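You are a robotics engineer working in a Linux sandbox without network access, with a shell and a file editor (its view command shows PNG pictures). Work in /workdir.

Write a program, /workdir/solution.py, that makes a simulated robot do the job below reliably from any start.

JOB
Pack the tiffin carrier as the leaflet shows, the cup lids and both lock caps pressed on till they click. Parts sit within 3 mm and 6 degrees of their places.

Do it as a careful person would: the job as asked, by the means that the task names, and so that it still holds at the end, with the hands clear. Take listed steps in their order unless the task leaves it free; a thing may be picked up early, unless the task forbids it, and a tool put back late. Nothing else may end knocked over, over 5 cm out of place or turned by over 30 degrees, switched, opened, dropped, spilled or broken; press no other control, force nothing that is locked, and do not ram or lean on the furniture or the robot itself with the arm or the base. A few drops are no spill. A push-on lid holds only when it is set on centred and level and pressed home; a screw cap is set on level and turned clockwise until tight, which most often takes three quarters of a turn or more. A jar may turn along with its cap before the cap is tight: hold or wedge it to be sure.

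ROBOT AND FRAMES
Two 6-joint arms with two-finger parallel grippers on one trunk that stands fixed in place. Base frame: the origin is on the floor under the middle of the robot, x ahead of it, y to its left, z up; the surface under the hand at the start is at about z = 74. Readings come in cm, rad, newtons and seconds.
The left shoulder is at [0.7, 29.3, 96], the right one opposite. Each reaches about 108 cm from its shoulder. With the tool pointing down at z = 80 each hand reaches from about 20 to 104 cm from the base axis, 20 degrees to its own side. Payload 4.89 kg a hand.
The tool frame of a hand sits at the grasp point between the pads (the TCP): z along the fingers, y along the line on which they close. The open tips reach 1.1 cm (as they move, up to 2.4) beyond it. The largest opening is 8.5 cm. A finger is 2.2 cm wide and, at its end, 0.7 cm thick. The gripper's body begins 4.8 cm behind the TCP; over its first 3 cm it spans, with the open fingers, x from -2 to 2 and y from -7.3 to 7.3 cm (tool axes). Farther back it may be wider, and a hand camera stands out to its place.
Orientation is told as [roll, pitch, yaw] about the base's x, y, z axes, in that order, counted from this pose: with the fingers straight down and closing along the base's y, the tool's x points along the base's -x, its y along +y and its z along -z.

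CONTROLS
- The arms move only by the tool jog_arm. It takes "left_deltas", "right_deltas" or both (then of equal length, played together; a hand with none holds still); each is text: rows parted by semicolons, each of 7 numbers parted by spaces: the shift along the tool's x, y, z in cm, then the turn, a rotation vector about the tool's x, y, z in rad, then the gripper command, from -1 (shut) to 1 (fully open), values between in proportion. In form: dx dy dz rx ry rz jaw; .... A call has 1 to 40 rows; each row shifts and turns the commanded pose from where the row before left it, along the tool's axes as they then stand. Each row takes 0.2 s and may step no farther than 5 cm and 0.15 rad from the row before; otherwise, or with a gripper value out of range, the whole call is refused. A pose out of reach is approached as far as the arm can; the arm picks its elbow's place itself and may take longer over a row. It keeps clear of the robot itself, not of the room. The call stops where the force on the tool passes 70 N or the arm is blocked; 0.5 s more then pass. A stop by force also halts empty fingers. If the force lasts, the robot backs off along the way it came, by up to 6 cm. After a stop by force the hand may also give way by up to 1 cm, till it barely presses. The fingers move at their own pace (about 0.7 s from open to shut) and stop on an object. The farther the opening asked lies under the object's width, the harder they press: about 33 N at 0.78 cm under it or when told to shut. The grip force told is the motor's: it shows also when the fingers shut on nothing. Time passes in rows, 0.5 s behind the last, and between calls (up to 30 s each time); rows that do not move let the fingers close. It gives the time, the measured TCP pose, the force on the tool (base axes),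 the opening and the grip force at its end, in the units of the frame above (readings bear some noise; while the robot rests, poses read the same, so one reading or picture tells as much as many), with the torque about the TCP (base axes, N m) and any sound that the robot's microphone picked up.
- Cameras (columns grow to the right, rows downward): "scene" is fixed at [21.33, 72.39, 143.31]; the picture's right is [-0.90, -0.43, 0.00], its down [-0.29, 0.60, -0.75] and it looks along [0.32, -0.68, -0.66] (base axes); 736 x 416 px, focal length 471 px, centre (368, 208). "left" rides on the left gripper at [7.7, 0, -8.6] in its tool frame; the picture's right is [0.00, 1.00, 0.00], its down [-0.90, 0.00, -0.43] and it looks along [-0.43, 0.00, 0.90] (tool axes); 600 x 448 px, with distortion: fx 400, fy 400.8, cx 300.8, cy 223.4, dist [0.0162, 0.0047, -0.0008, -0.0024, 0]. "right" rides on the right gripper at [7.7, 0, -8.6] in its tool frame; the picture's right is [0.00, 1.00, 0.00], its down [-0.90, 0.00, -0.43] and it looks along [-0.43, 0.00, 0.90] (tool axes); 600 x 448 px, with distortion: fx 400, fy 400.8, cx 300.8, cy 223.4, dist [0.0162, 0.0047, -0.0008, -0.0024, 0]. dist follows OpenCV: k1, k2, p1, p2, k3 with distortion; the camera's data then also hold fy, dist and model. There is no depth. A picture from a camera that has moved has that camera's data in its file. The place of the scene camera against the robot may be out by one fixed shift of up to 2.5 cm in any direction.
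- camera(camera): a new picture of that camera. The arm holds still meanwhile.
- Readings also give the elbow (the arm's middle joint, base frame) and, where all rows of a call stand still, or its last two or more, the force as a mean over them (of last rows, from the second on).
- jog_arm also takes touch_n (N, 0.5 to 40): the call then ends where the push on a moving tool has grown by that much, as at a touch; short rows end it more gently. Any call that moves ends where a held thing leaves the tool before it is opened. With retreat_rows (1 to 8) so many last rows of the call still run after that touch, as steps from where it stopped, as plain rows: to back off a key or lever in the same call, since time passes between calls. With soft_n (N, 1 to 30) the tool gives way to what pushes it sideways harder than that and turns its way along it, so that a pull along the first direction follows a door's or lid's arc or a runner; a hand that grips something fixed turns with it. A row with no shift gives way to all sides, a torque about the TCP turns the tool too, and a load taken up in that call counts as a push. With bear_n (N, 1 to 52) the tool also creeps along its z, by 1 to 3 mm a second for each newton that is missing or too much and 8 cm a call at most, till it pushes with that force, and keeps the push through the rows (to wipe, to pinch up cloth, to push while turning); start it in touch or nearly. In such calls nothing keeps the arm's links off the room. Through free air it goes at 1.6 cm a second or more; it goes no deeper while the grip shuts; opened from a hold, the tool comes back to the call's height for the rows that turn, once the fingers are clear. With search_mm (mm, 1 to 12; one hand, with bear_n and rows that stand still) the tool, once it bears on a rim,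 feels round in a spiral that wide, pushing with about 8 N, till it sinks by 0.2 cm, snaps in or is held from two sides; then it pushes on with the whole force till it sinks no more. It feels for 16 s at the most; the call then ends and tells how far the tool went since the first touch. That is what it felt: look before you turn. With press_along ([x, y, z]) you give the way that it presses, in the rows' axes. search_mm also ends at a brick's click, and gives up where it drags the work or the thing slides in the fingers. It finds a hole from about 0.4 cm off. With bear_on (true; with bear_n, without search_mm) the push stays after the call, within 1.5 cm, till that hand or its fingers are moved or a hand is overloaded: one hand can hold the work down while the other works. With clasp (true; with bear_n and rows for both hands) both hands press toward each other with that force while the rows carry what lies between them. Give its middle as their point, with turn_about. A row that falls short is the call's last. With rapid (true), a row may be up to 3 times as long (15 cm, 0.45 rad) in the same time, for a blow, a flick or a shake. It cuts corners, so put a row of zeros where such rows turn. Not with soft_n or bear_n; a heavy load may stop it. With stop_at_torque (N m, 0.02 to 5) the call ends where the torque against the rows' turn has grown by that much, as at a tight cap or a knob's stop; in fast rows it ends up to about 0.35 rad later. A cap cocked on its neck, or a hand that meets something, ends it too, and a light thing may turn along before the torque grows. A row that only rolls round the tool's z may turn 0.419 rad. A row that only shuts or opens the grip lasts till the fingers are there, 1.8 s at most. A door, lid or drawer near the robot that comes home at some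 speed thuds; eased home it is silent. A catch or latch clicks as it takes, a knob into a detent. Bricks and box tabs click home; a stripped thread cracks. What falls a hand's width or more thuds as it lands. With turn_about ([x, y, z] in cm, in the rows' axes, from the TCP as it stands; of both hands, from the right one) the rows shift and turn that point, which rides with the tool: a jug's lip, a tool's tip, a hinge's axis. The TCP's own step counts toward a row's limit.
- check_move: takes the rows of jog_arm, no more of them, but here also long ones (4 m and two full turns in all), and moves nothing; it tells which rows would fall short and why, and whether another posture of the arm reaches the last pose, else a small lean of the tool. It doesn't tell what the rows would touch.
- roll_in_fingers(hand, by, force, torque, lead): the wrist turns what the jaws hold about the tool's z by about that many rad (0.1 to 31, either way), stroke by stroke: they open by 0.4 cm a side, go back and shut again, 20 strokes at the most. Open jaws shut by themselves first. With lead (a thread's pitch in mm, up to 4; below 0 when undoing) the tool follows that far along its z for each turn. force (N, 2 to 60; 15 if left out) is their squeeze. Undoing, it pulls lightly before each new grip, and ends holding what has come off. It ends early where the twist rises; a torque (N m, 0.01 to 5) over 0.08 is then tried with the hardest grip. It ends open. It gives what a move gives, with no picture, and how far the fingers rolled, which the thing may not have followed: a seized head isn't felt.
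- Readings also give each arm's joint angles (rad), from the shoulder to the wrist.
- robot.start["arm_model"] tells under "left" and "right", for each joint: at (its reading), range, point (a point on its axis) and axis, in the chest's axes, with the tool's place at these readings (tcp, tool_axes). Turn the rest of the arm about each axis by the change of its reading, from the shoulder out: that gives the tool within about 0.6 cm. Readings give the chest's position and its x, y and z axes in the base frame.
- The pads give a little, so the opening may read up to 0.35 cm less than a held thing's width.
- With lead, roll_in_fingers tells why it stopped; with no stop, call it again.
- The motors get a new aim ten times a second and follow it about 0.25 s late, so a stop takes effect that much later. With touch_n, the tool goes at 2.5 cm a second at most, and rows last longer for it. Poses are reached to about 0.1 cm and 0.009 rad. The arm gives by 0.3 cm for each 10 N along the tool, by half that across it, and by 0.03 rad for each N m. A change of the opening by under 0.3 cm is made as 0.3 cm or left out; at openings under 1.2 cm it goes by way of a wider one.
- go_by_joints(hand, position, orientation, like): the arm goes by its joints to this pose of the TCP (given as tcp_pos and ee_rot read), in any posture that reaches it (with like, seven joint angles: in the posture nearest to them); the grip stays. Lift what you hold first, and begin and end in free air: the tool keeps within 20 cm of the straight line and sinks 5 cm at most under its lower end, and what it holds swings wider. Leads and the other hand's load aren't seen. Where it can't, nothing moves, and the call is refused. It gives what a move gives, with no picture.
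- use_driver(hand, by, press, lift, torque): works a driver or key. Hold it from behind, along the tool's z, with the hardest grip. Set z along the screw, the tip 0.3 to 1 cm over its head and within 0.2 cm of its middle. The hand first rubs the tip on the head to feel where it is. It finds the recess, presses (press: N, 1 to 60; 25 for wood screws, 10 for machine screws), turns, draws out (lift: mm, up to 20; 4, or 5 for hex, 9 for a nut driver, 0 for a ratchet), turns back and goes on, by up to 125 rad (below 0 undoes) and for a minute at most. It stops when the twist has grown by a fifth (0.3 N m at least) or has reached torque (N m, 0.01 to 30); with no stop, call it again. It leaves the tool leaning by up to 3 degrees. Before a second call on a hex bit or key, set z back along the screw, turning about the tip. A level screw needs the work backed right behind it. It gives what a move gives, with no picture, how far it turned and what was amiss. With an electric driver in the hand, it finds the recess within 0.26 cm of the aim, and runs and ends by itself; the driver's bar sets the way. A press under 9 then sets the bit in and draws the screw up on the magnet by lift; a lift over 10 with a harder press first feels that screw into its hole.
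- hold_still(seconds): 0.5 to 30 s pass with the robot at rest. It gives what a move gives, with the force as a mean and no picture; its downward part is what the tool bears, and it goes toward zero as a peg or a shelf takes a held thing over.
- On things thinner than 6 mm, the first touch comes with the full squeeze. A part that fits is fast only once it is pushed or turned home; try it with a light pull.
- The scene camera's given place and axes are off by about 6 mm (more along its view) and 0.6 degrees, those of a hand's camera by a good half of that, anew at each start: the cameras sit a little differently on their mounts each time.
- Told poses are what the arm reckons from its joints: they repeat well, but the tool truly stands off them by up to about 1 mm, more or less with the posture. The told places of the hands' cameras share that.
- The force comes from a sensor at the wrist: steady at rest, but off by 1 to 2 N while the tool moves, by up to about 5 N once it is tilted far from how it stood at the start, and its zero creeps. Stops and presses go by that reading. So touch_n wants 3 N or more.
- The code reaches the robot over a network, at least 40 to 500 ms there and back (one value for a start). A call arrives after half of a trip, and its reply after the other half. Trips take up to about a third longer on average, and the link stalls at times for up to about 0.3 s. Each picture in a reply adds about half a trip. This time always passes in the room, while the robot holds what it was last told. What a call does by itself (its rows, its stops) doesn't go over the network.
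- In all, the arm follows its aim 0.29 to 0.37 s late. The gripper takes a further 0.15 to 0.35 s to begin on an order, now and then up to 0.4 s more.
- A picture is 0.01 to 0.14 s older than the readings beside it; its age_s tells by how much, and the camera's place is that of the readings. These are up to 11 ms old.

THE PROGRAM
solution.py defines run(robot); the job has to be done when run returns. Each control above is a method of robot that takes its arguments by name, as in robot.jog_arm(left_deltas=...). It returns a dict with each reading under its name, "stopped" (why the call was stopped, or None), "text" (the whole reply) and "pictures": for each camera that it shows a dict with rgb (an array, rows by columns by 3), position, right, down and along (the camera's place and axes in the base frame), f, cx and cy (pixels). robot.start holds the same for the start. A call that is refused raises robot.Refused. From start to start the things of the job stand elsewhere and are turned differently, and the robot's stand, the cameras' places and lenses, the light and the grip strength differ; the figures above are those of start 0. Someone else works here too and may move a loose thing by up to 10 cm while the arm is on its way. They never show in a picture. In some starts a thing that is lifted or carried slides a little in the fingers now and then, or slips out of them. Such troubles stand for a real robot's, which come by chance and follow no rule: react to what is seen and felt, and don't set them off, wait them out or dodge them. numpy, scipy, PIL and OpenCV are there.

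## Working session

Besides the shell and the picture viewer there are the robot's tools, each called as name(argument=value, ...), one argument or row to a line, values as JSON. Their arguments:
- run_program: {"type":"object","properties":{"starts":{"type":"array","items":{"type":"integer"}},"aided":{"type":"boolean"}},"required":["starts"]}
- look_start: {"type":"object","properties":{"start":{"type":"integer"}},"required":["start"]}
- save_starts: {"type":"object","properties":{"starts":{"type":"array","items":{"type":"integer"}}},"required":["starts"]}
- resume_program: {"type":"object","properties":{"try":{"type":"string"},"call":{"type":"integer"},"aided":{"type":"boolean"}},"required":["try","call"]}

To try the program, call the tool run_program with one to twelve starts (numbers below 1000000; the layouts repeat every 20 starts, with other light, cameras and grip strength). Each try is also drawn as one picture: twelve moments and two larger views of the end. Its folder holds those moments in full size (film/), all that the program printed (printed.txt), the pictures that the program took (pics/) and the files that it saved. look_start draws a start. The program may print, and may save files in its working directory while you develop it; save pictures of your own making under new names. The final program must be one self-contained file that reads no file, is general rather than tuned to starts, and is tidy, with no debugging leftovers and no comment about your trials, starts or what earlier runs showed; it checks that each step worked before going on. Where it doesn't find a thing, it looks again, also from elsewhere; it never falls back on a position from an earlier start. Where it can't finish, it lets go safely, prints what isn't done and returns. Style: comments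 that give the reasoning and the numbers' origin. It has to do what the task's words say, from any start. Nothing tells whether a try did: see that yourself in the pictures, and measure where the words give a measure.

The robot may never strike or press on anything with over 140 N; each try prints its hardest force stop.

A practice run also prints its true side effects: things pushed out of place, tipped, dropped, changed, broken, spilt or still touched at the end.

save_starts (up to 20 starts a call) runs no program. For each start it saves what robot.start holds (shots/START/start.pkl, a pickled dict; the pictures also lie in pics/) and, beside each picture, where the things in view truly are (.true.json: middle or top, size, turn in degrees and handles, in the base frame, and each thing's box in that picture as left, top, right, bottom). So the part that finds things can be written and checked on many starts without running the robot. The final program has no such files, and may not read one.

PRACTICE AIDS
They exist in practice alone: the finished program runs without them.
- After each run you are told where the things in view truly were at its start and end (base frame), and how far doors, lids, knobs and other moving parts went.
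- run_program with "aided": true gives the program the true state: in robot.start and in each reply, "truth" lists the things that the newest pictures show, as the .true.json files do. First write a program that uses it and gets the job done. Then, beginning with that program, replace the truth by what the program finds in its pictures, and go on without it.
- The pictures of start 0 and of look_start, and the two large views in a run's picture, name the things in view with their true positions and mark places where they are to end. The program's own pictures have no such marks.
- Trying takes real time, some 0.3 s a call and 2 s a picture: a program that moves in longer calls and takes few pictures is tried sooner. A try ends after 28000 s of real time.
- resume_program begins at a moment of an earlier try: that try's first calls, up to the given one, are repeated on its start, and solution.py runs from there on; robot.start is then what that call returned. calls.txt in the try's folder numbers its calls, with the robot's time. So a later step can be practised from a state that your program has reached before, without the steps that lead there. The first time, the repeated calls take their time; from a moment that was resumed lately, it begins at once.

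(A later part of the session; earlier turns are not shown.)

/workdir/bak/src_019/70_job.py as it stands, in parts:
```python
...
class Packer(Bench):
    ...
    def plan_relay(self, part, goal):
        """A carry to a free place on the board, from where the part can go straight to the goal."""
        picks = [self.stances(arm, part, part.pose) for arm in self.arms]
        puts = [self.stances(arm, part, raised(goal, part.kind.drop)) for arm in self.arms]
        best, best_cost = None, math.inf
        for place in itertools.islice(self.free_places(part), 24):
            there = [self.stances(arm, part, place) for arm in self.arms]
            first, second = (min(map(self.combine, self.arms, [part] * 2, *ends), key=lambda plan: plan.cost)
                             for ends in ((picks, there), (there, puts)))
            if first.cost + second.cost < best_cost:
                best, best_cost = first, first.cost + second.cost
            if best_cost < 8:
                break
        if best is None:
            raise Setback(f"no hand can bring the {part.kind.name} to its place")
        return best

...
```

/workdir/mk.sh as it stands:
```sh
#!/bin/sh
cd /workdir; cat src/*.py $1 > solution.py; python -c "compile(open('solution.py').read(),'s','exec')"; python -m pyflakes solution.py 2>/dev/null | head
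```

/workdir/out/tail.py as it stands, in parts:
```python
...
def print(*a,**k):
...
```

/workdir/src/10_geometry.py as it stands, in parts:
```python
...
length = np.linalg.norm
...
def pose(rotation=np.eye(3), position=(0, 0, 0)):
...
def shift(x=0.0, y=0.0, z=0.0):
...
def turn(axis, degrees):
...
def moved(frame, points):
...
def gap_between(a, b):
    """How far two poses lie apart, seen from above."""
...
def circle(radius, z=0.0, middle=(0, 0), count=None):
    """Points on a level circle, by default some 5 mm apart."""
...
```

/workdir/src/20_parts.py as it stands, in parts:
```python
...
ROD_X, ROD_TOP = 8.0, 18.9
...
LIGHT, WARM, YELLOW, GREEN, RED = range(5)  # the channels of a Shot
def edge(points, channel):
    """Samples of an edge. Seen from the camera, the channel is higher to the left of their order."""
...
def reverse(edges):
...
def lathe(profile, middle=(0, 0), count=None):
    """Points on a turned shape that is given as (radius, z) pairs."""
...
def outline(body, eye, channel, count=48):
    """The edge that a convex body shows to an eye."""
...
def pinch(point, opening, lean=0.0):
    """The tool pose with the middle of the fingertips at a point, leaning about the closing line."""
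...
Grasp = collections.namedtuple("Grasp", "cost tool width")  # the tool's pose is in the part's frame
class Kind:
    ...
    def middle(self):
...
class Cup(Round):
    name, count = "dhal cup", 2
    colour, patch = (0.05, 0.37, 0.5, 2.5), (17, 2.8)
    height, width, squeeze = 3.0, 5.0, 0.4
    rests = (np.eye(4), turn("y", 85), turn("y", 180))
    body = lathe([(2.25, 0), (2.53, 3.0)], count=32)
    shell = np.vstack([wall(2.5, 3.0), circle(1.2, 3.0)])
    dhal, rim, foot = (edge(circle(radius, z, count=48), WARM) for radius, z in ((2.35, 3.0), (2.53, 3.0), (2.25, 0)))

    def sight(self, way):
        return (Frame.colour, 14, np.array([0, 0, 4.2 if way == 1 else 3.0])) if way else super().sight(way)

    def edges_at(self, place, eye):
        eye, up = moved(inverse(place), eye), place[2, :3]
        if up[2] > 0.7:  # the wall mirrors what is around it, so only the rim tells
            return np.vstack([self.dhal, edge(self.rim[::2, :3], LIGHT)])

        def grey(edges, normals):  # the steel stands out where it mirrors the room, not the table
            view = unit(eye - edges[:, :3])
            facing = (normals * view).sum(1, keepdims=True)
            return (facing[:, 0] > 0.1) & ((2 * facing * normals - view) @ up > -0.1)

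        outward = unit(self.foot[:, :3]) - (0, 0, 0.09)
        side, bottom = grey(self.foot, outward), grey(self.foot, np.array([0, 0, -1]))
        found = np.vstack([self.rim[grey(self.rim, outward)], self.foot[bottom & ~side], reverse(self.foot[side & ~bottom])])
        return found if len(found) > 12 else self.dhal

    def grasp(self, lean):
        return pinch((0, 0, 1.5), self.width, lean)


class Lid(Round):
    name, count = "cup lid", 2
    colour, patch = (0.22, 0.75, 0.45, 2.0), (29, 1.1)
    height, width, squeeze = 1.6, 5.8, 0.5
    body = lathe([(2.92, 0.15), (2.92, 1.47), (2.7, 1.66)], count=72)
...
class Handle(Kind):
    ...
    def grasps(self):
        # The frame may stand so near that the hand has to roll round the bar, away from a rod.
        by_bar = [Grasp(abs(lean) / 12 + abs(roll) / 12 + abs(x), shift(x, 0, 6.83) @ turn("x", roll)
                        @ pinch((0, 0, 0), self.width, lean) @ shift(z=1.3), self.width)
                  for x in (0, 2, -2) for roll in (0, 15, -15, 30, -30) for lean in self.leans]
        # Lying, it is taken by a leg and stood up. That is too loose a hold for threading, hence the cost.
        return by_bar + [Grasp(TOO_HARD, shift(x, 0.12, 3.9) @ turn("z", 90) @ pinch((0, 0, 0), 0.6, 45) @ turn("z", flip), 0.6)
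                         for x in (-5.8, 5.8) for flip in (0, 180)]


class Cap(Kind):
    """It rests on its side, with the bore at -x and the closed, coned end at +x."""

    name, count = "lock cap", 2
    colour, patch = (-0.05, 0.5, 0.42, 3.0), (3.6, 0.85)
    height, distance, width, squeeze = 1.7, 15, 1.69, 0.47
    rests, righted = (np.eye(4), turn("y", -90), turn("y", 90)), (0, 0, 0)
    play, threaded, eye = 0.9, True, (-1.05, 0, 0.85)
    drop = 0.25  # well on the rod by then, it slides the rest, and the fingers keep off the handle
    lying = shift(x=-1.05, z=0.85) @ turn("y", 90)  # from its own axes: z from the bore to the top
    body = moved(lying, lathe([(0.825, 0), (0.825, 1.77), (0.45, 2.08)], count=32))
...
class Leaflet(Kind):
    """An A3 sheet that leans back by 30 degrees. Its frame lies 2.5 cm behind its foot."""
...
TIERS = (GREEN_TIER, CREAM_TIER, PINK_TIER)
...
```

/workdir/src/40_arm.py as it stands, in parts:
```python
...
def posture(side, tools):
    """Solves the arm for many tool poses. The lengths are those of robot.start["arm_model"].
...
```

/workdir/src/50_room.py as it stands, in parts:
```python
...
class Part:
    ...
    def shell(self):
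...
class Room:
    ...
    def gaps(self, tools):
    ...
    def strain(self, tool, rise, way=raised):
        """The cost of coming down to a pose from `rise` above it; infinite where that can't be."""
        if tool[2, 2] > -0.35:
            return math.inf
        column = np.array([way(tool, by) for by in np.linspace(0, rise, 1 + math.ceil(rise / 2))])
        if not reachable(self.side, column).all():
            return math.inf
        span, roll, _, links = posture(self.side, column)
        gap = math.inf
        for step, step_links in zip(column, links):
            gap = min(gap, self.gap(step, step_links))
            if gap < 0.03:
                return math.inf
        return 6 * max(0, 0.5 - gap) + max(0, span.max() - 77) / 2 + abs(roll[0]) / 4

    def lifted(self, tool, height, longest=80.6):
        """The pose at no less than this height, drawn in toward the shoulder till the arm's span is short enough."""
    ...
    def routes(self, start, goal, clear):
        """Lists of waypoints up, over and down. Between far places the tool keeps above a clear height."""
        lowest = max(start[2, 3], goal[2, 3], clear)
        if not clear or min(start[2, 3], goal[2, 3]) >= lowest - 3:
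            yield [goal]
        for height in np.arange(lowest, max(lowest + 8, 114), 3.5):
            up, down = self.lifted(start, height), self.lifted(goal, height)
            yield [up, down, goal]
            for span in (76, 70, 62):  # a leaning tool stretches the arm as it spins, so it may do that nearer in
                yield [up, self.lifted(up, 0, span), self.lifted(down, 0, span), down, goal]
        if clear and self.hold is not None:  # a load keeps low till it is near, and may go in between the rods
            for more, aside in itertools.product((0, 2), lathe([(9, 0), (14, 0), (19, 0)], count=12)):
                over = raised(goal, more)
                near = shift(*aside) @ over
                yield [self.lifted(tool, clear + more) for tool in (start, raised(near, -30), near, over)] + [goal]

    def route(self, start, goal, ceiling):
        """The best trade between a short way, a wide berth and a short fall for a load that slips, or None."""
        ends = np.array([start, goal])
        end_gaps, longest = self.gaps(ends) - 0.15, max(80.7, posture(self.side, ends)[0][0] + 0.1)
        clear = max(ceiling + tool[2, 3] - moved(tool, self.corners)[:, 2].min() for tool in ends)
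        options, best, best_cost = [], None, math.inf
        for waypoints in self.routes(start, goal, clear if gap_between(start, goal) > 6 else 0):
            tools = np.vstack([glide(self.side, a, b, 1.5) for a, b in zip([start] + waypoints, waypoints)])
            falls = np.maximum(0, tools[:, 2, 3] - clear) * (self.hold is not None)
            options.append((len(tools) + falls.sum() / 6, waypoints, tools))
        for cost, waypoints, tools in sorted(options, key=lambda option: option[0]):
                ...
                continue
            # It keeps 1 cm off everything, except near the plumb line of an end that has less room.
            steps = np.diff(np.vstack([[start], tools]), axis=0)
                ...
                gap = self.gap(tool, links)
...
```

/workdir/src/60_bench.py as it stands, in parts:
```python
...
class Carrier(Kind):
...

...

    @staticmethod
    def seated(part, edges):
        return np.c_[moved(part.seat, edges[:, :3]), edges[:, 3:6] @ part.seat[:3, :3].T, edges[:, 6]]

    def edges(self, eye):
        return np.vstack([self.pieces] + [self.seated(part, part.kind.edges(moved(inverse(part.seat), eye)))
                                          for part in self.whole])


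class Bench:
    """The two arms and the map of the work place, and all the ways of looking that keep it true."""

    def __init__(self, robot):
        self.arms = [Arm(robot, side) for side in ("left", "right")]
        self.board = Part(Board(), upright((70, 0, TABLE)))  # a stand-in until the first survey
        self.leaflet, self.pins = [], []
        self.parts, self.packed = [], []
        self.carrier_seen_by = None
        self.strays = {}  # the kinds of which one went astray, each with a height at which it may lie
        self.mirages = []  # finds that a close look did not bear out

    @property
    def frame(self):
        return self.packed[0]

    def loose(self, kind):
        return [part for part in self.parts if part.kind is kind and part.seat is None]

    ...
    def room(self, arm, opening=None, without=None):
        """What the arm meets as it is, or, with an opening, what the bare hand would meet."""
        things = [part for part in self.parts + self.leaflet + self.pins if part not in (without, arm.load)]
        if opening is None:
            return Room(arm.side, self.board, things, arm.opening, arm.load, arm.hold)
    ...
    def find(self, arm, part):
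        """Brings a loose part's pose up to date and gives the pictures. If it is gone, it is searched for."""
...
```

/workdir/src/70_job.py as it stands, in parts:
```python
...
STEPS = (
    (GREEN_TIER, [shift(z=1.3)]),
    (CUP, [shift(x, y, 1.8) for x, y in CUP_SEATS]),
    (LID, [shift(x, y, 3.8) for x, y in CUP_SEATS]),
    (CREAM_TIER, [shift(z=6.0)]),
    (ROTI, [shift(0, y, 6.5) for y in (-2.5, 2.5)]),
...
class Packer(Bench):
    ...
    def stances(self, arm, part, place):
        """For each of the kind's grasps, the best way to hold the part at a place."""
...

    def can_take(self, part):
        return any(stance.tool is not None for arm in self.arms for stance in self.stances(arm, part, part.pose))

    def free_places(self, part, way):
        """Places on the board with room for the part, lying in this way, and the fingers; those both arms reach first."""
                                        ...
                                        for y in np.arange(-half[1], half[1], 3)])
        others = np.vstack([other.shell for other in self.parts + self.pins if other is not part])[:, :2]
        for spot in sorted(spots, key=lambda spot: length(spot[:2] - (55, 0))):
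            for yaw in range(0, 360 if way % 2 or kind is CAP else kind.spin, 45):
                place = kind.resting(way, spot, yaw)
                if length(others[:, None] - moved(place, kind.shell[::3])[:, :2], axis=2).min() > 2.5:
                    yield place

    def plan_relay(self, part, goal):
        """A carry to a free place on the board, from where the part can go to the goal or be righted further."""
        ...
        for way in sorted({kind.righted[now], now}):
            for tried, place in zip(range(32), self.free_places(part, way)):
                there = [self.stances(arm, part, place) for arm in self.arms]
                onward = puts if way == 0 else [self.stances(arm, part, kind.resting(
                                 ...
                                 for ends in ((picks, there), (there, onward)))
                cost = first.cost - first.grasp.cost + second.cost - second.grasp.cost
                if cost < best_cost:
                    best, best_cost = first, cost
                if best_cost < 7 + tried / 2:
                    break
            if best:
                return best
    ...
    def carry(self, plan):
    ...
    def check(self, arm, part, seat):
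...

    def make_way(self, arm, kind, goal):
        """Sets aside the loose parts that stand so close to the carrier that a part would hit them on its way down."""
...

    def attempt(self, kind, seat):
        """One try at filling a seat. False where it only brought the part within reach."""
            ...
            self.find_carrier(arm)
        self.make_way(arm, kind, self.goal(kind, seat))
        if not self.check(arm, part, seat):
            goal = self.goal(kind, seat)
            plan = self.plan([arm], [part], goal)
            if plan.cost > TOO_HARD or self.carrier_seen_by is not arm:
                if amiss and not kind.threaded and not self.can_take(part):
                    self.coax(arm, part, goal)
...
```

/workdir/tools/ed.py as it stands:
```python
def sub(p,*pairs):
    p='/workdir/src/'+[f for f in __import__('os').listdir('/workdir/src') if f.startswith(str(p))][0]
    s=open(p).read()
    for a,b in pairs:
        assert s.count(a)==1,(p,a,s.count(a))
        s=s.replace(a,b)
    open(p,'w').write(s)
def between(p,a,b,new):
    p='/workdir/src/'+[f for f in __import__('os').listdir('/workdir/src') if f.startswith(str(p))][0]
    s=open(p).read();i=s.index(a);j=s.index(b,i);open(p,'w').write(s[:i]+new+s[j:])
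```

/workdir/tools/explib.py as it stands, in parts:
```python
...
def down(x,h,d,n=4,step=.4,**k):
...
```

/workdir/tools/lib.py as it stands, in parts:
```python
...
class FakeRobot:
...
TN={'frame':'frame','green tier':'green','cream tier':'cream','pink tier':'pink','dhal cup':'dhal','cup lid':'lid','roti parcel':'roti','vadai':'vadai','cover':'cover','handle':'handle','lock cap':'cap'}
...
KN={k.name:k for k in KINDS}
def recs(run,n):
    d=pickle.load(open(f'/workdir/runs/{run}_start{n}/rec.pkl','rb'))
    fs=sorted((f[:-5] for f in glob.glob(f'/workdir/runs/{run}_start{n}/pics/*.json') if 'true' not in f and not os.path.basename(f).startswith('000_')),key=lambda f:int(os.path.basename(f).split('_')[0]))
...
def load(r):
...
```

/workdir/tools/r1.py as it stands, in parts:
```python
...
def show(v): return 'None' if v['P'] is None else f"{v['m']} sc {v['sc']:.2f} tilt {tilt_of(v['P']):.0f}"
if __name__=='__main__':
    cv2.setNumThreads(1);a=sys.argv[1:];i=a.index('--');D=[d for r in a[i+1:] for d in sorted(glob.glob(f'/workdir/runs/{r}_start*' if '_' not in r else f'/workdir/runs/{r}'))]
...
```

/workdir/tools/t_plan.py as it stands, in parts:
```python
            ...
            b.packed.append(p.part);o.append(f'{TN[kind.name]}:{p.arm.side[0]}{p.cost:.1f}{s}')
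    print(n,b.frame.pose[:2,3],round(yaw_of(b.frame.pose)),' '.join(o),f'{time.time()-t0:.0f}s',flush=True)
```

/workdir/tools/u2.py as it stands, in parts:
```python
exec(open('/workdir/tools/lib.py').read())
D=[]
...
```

```bash
cd /workdir; export OMP_NUM_THREADS=1 OPENBLAS_NUM_THREADS=1; cat > out/e.py <<'E'
exec(open('tools/ed.py').read())
sub(20,('''        if up[2] > 0.7:  # the wall mirrors what is around it, so only the rim tells
            return np.vstack([self.dhal, edge(self.rim[::2, :3], LIGHT)])
''','''        if up[2] > 0.7:  # the wall mirrors what is around it, so only the rim tells
            return np.vstack([self.dhal, edge(self.rim[::2, :3], LIGHT)])
        if up[2] < -0.85:  # or only the grey bottom with its chamfer
            return reverse(outline(self.bottom, eye, WARM))
'''),
('''    dhal, rim, foot =''','''    bottom = lathe([(2.22, 0), (2.26, 0.3)], count=48)
    dhal, rim, foot ='''),
('''        side, bottom = grey(self.foot, outward), grey(self.foot, np.array([0, 0, -1]))
        found = np.vstack([self.rim[grey(self.rim, outward)], self.foot[bottom & ~side], reverse(self.foot[side & ~bottom])])
''','''        side, end = grey(self.foot, outward), grey(self.foot, np.array([0, 0, -1]))
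        found = np.vstack([self.rim[grey(self.rim, outward)], self.foot[end & ~side], reverse(self.foot[side & ~end])])
'''),
('''        return pinch((0, 0, 1.5), self.width, lean)
''','''        return pinch((0, 0, 1.5), self.width, lean)

    def grasps(self):
        # Upside down, the plain grasps meet it half way up its wall, where it is narrower than at the rim.
        return [grasp._replace(width=4.78) if grasp.cost < 4 and grasp.tool[2, 2] > 0 else grasp
                for grasp in super().grasps()]
'''))
between(20,'''        # The frame may stand so near that the hand has''','''

class Cap(Kind)''','''        # The frame may stand so near that the hand has to roll round the bar, away from a rod. Rolled by
        # 75 degrees, with only the fingers' ends round the bar, it stands a fallen handle up again.
        return [Grasp(abs(lean) / 12 + abs(roll) / 12 + abs(x), shift(x, 0, 6.83) @ turn("x", roll)
                      @ pinch((0, 0, 0), self.width, lean) @ shift(z=1.3 if abs(roll) < 75 else 0.3), self.width)
                for x in (0, 2, -2) for roll in (0, 15, -15, 30, -30, 75, -75) for lean in self.leans]
''')
sub(50,('''        if tool[2, 2] > -0.35:
''','''        if tool[2, 2] > -0.25:  # the fingers have to point 15 degrees down at least
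'''),
('''            yield [up, down, goal]
''','''            yield [up, down, goal]
            yield [start @ shift(z=-6), self.lifted(start @ shift(z=-6), height), down, goal]  # out from under something
'''),
('''        end_gaps, longest = self.gaps(ends) - 0.15, max(80.7, posture(self.side, ends)[0][0] + 0.1)
''','''        end_gaps = np.minimum(self.gaps(ends) - 0.15, (0.4, 1))
        longest = max(80.7, posture(self.side, ends)[0][0] + 0.1)
'''),
('''            # It keeps 1 cm off everything, except near the plumb line of an end that has less room.''',
'''            # It keeps 1 cm off everything, except near the plumb line of the start or of a goal with less room.'''))
sub(70,('''    def can_take(self, part):
        return any(stance.tool is not None for arm in self.arms for stance in self.stances(arm, part, part.pose))
''','''    def pick_cost(self, part):
        return min(grasp.cost + stance.cost for arm in self.arms
                   for grasp, stance in zip(part.kind.grasps(), self.stances(arm, part, part.pose)))
'''),
('not self.can_take(part):','self.pick_cost(part) == math.inf:'),
('''        others = np.vstack([other.shell for other in self.parts + self.pins if other is not part])[:, :2]
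''','''        berth = circle(ROD_X + 2, middle=self.frame.pose[:2, 3])  # keeps the hand's body off the full carrier
        others = np.vstack([berth] + [other.shell for other in self.parts + self.pins if other is not part])[:, :2]
'''),
('''                if length(others[:, None] - moved(place, kind.shell[::3])[:, :2], axis=2).min() > 2.5:
                    yield place
''','''                room = length(others[:, None] - moved(place, kind.shell[::3])[:, :2], axis=2).min()
                if room > 2.5 and gap_between(place, self.frame.pose) > ROD_X + 2:
                    yield place
'''),
('''            for tried, place in zip(range(32), self.free_places(part, way)):
''','''            places = (place for place in self.free_places(part, way) if way != now or gap_between(place, part.pose) > 4)
            for tried, place in zip(range(32), places):
'''),
('''                cost = first.cost - first.grasp.cost + second.cost - second.grasp.cost
                if cost < best_cost:
                    best, best_cost = first, cost
                if best_cost < 7 + tried / 2:
                    break
''','''                if first.cost + second.cost < best_cost:
                    best, best_cost = first, first.cost + second.cost
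                if best and best_cost - best.grasp.cost < 8 + tried / 2:
                    break
'''))
between(70,'''    def make_way(self''','''    def attempt(''','''    @staticmethod
    def overhangs(part, shell, height, inset):
        """Whether a part reaches in over another's outline by this much, above a height."""
        hull = cv2.convexHull(shell[:, :2].astype(np.float32))
        return any(cv2.pointPolygonTest(hull, (x, y), True) > inset for x, y, z in part.shell.tolist() if z > height)

    def gets_hemmed_in(self, part):
        """Whether a part that stands by the bare frame will be hard to take once the tiers are stacked on that."""
        if len(self.packed) > 1 or length(part.shell[:, :2] - self.frame.pose[:2, 3], axis=1).min() > ROD_X + 5:
            return False
        earlier = itertools.takewhile(lambda step: step[0] is not part.kind, STEPS)
        self.to_come = [Part(kind, self.frame.pose @ seats[0]) for kind, seats in earlier if kind in TIERS]
        cost, self.to_come = self.pick_cost(part), []
        return cost > max(10, self.pick_cost(part) + 3)

    def make_way(self, arm, part, goal):
        """Sets aside the loose parts that a part would hit on its way up or down. Gives whether there were any."""
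        others = [(other, seats[0]) for kind, seats in STEPS if kind is not part.kind for other in self.loose(kind)]
        for other, seat in others:
            if (self.overhangs(other, moved(goal, part.kind.shell), goal[2, 3], -0.3)
                    or self.overhangs(other, part.shell, part.middle[2] + 0.6, 0.2) or self.gets_hemmed_in(other)):
                self.find(arm, other)
                self.carry(self.plan_relay(other, self.frame.pose @ seat))
                return True
        return False

''')
sub(70,('''        self.make_way(arm, kind, self.goal(kind, seat))
        if not self.check(arm, part, seat):
            goal = self.goal(kind, seat)
''','''        if not self.check(arm, part, seat):
            goal = self.goal(kind, seat)
            if self.make_way(arm, part, goal):
                return False
'''))
sub(60,('''        self.leaflet, self.pins = [], []
''','''        self.leaflet, self.pins, self.to_come = [], [], []
'''),
('''        things = [part for part in self.parts + self.leaflet + self.pins if part not in (without, arm.load)]
''','''        things = [part for part in self.parts + self.leaflet + self.pins + self.to_come if part not in (without, arm.load)]
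'''))
E
python3 out/e.py; ./mk.sh dev/trace.py; (python3 tools/t19.py 2 3 5 8 > out/a.txt &  python3 tools/t_plan.py 1 4 9 16 > out/b.txt; wait); cat out/a.txt out/b.txt
```

```text
2 cup lid 2 at [94.47 28.22]: relay l6.7->way1 lean 45,45 (5s) direct l9.4
2 cup lid 1 at [ 67.77 -31.11]: relay r3.2->way0 lean 66,24 (4s) direct r7.1
2 roti parcel 2 at [81.08 22.33]: relay l9.9->way1 lean 12,51 (5s) direct r3.2
2 handle 1 at [76.2  19.37]: relay l16.9->way0 lean 15,75 (15s) direct r1.3
2 lock cap 1 at [66.1  -8.63]: direct r3.8
3 cup lid 2 at [83.99 30.45]: relay l5.6->way1 lean 45,45 (13s) relay l7.0->way0 lean 45,45 (6s) direct r3.4
3 cup lid 1 at [77.97 22.26]: relay l5.2->way1 lean 45,45 (32s) relay l7.0->way0 lean 45,45 (7s) direct r3.4
3 roti parcel 2 at [81.4  15.15]: relay l7.4->way1 lean 0,50 (4s) direct r3.2
3 handle 1 at [71.08 12.45]: relay l16.6->way0 lean 15,75 (14s) direct r0.8
3 lock cap 1 at [67.97 -1.67]: direct l3.8
5 cup lid 2 at [79.73 43.74]: relay l7.3->way1 lean 45,45 (17s) relay l6.1->way0 lean 45,45 (4s) direct r3.1
5 cup lid 1 at [77.44 34.13]: direct l8.9
5 roti parcel 2 at [59.2  43.14]: relay l10.2->way1 lean 12,51 (13s) direct l3.5
5 handle 1 at [ 68.76 -26.31]: relay r16.2->way0 lean 15,75 (14s) direct r0.5
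5 lock cap 1 at [ 61.91 -12.11]: direct r4.1
8 cup lid 2 at [78.36 28.  ]: relay l5.1->way1 lean 45,45 (6s) relay l7.4->way0 lean 45,45 (3s) direct r3.0
8 cup lid 1 at [90.36 21.2 ]: direct l7.2
8 roti parcel 2 at [70.93 10.17]: relay r7.5->way1 lean 0,50 (5s) direct r3.7
8 handle 1 at [ 78.34 -22.17]: relay r16.0->way0 lean 15,75 (12s) direct r0.6
8 lock cap 1 at [65.66 17.45]: direct r4.2
1 [69.36 -4.26] 90 green:l0.8 dhal:l2.4 dhal:l2.4 lid:l3.4[0.0/0] lid:linfFAIL[0.0/0] cream:l1.1 roti:l3.3 roti:l5.4 pink:r0.5 vadai:r4.2 vadai:r3.9 vadai:r4.0 vadai:r4.7 cover:r0.1 handle:r3.3 cap:r4.0[0.0/0] cap:r4.6[0.0/0] 65s
4 [77.24 -6.08] 170 green:l0.6 dhal:l3.5 dhal:l5.4 lid:l3.8[0.1/0] lid:linfFAIL[0.0/0] cream:l0.4 roti:r3.3 roti:r5.0 pink:r0.2 vadai:r3.9 vadai:r4.3 vadai:r9.0 vadai:r9.5 cover:r0.1 handle:r8.9 cap:r8.2[1.5/0] cap:r4.2[0.0/0] 53s
9 [75.65 13.62] 179 green:l0.6 dhal:l2.8 dhal:l2.8 lid:l3.4[0.0/0] lid:l3.4[0.1/0] cream:l0.1 roti:l3.4 roti:l5.7 pink:l0.9 vadai:l4.2 vadai:l4.0 vadai:l5.6 vadai:l10.5 cover:r1.0 handle:l1.5 cap:l9.5[0.0/0] cap:r3.8[0.0/0] 36s
16 [85.    5.64] 89 green:l1.3 dhal:l5.4 dhal:l2.6 lid:l5.7[6.7/12] lid:linfFAIL[0.2/0] cream:l0.7 roti:l7.3 roti:l6.4 pink:r3.3 vadai:l4.4 vadai:l7.1 vadai:l7.6 vadai:l7.4RELAY(inf;r7.6) cover:r2.1 handle:l4.0 cap:r5.3[6.1/6] cap:l6.3RELAY(inf;r5.7)[0.5/0] 61s
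```

```bash
cd /workdir; export OMP_NUM_THREADS=1 OPENBLAS_NUM_THREADS=1; cat > tools/u3.py <<'E'
exec(open('/workdir/tools/lib.py').read())
def bench(r):
    b=Packer(FakeRobot(r['start']));b.board.pose=r['board'];b.leaflet=[Part(Leaflet(),l) for l in r['leaflet']]
    for k,P,seat in r['parts']: q=Part(KN[k],P);q.seat=seat;b.parts.append(q)
    b.packed=[b.parts[i] for i in r['packed']];return b
if __name__=='__main__':
  seen=set()
  for d in sorted(glob.glob('/workdir/runs/0[23][0-9]_start*'))[::-1]:
    run,n=os.path.basename(d).split('_start');n=int(n)
    if (n%20 in seen and n!=218) or not os.path.exists(d+'/rec.pkl') or int(run)<21: continue
    D=pickle.load(open(d+'/rec.pkl','rb'));R=[r for r in D['rec'] if len(r['packed'])==1 and 'pick' in r['where']]
    if not R: continue
    seen.add(n%20);r=R[-1];r.update(start=n,board=D['board'],leaflet=D['leaflet']);b=bench(r);o=[];t0=time.time()
    for kind,seats in STEPS:
        for part in b.loose(kind):
            near=length(part.shell[:,:2]-b.frame.pose[:2,3],axis=1).min()
            if near<13: o.append(f'{TN[kind.name]}@{near:.1f}'+'HEM'*b.gets_hemmed_in(part))
            for other in b.parts:
                if other.seat is None and other.kind is not kind:
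                    if b.overhangs(other,part.shell,part.middle[2]+.6,.2): o.append(f'{other.kind.name} OVER {kind.name}')
                    if [k for k,_ in STEPS].index(other.kind)>[k for k,_ in STEPS].index(kind) and any(b.overhangs(other,moved(b.frame.pose@s,kind.shell),(b.frame.pose@s)[2,3],-.3) for s in seats): o.append(f'{other.kind.name} BLOCKS {kind.name}')
    print(run,n,' '.join(o),f'{time.time()-t0:.0f}s',flush=True)
E
python3 tools/u3.py; grep -h -B6 "plan_relay" runs/0{21,22,23,24,30}_start*/log.txt | grep "measure" | awk '{print $4,$5}' | sort | uniq -c
```

```text
     91 cup lid
      3 dhal cup
      8 handle None
      4 handle [
      2 handle [64.57
      1 handle [64.82
      1 handle [64.84
      1 handle [64.85
      1 handle [64.86
      2 handle [64.88
      1 handle [64.9
      1 handle [69.77
      1 handle [74.55
     32 lock cap
     17 roti parcel
      2 vadai None
      3 vadai [84.93
      4 vadai [84.94Traceback (most recent call last):
  File "/workdir/tools/u3.py", line 17, in <module>
    if near<13: o.append(f'{TN[kind.name]}@{near:.1f}'+'HEM'*b.gets_hemmed_in(part))
                                                       ~~~~~^~~~~~~~~~~~~~~~~~~~~~~
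TypeError: can't multiply sequence by non-int of type 'numpy.bool'
grep: runs/021_start*/log.txt: No such file or directory
grep: runs/022_start*/log.txt: No such file or directory
```

```bash
cd /workdir; export OMP_NUM_THREADS=1 OPENBLAS_NUM_THREADS=1; sed -i "s/'HEM'\*b.gets_hemmed_in(part)/'HEM'*int(b.gets_hemmed_in(part))/" tools/u3.py; python3 tools/u3.py; ls runs | cut -c1-3 | uniq -c | tr '\n' ' '
```

```text
033 219 roti@12.0 pink@12.0 2s
033 218 handle@8.2HEM cap@10.7 6s
033 217 cream@12.1 pink@12.0 2s
033 216 cream@12.0 pink@12.1 2s
033 215 cream@12.0 pink@12.1 2s
033 214 cream@12.1 pink@12.1 2s
033 213 cream@12.1 pink@12.0 2s
033 212 cream@11.8 pink@11.5 3s
033 211 cream@12.0 pink@12.1 vadai@11.6 4s
033 210 cream@12.0 pink@11.9 vadai@10.6 5s
033 209 cream@8.9 1s
033 208 cream@12.1 pink@12.0 2s
032 207 pink@12.0 1s
032 206 cream@12.1 pink@12.0 2s
032 205 cream@12.0 pink@12.0 2s
032 204 pink@10.9 handle@12.2 3s
032 203 pink@10.5 1s
032 202 cream@10.8 handle@12.1 3s
032 201 cream@11.4 pink@12.2 vadai@12.7 5s
032 200 handle BLOCKS green tier handle BLOCKS cream tier handle@6.5HEM 2s
      1 002       1 003       1 004       1 005       1 006       1 007       1 008       1 009       4 010       8 011       6 012       6 013       1 014       1 015       1 016       1 017       4 018       8 019      12 020       1 021       1 022       6 023      12 024       8 030       8 031       8 032      12 033 
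```

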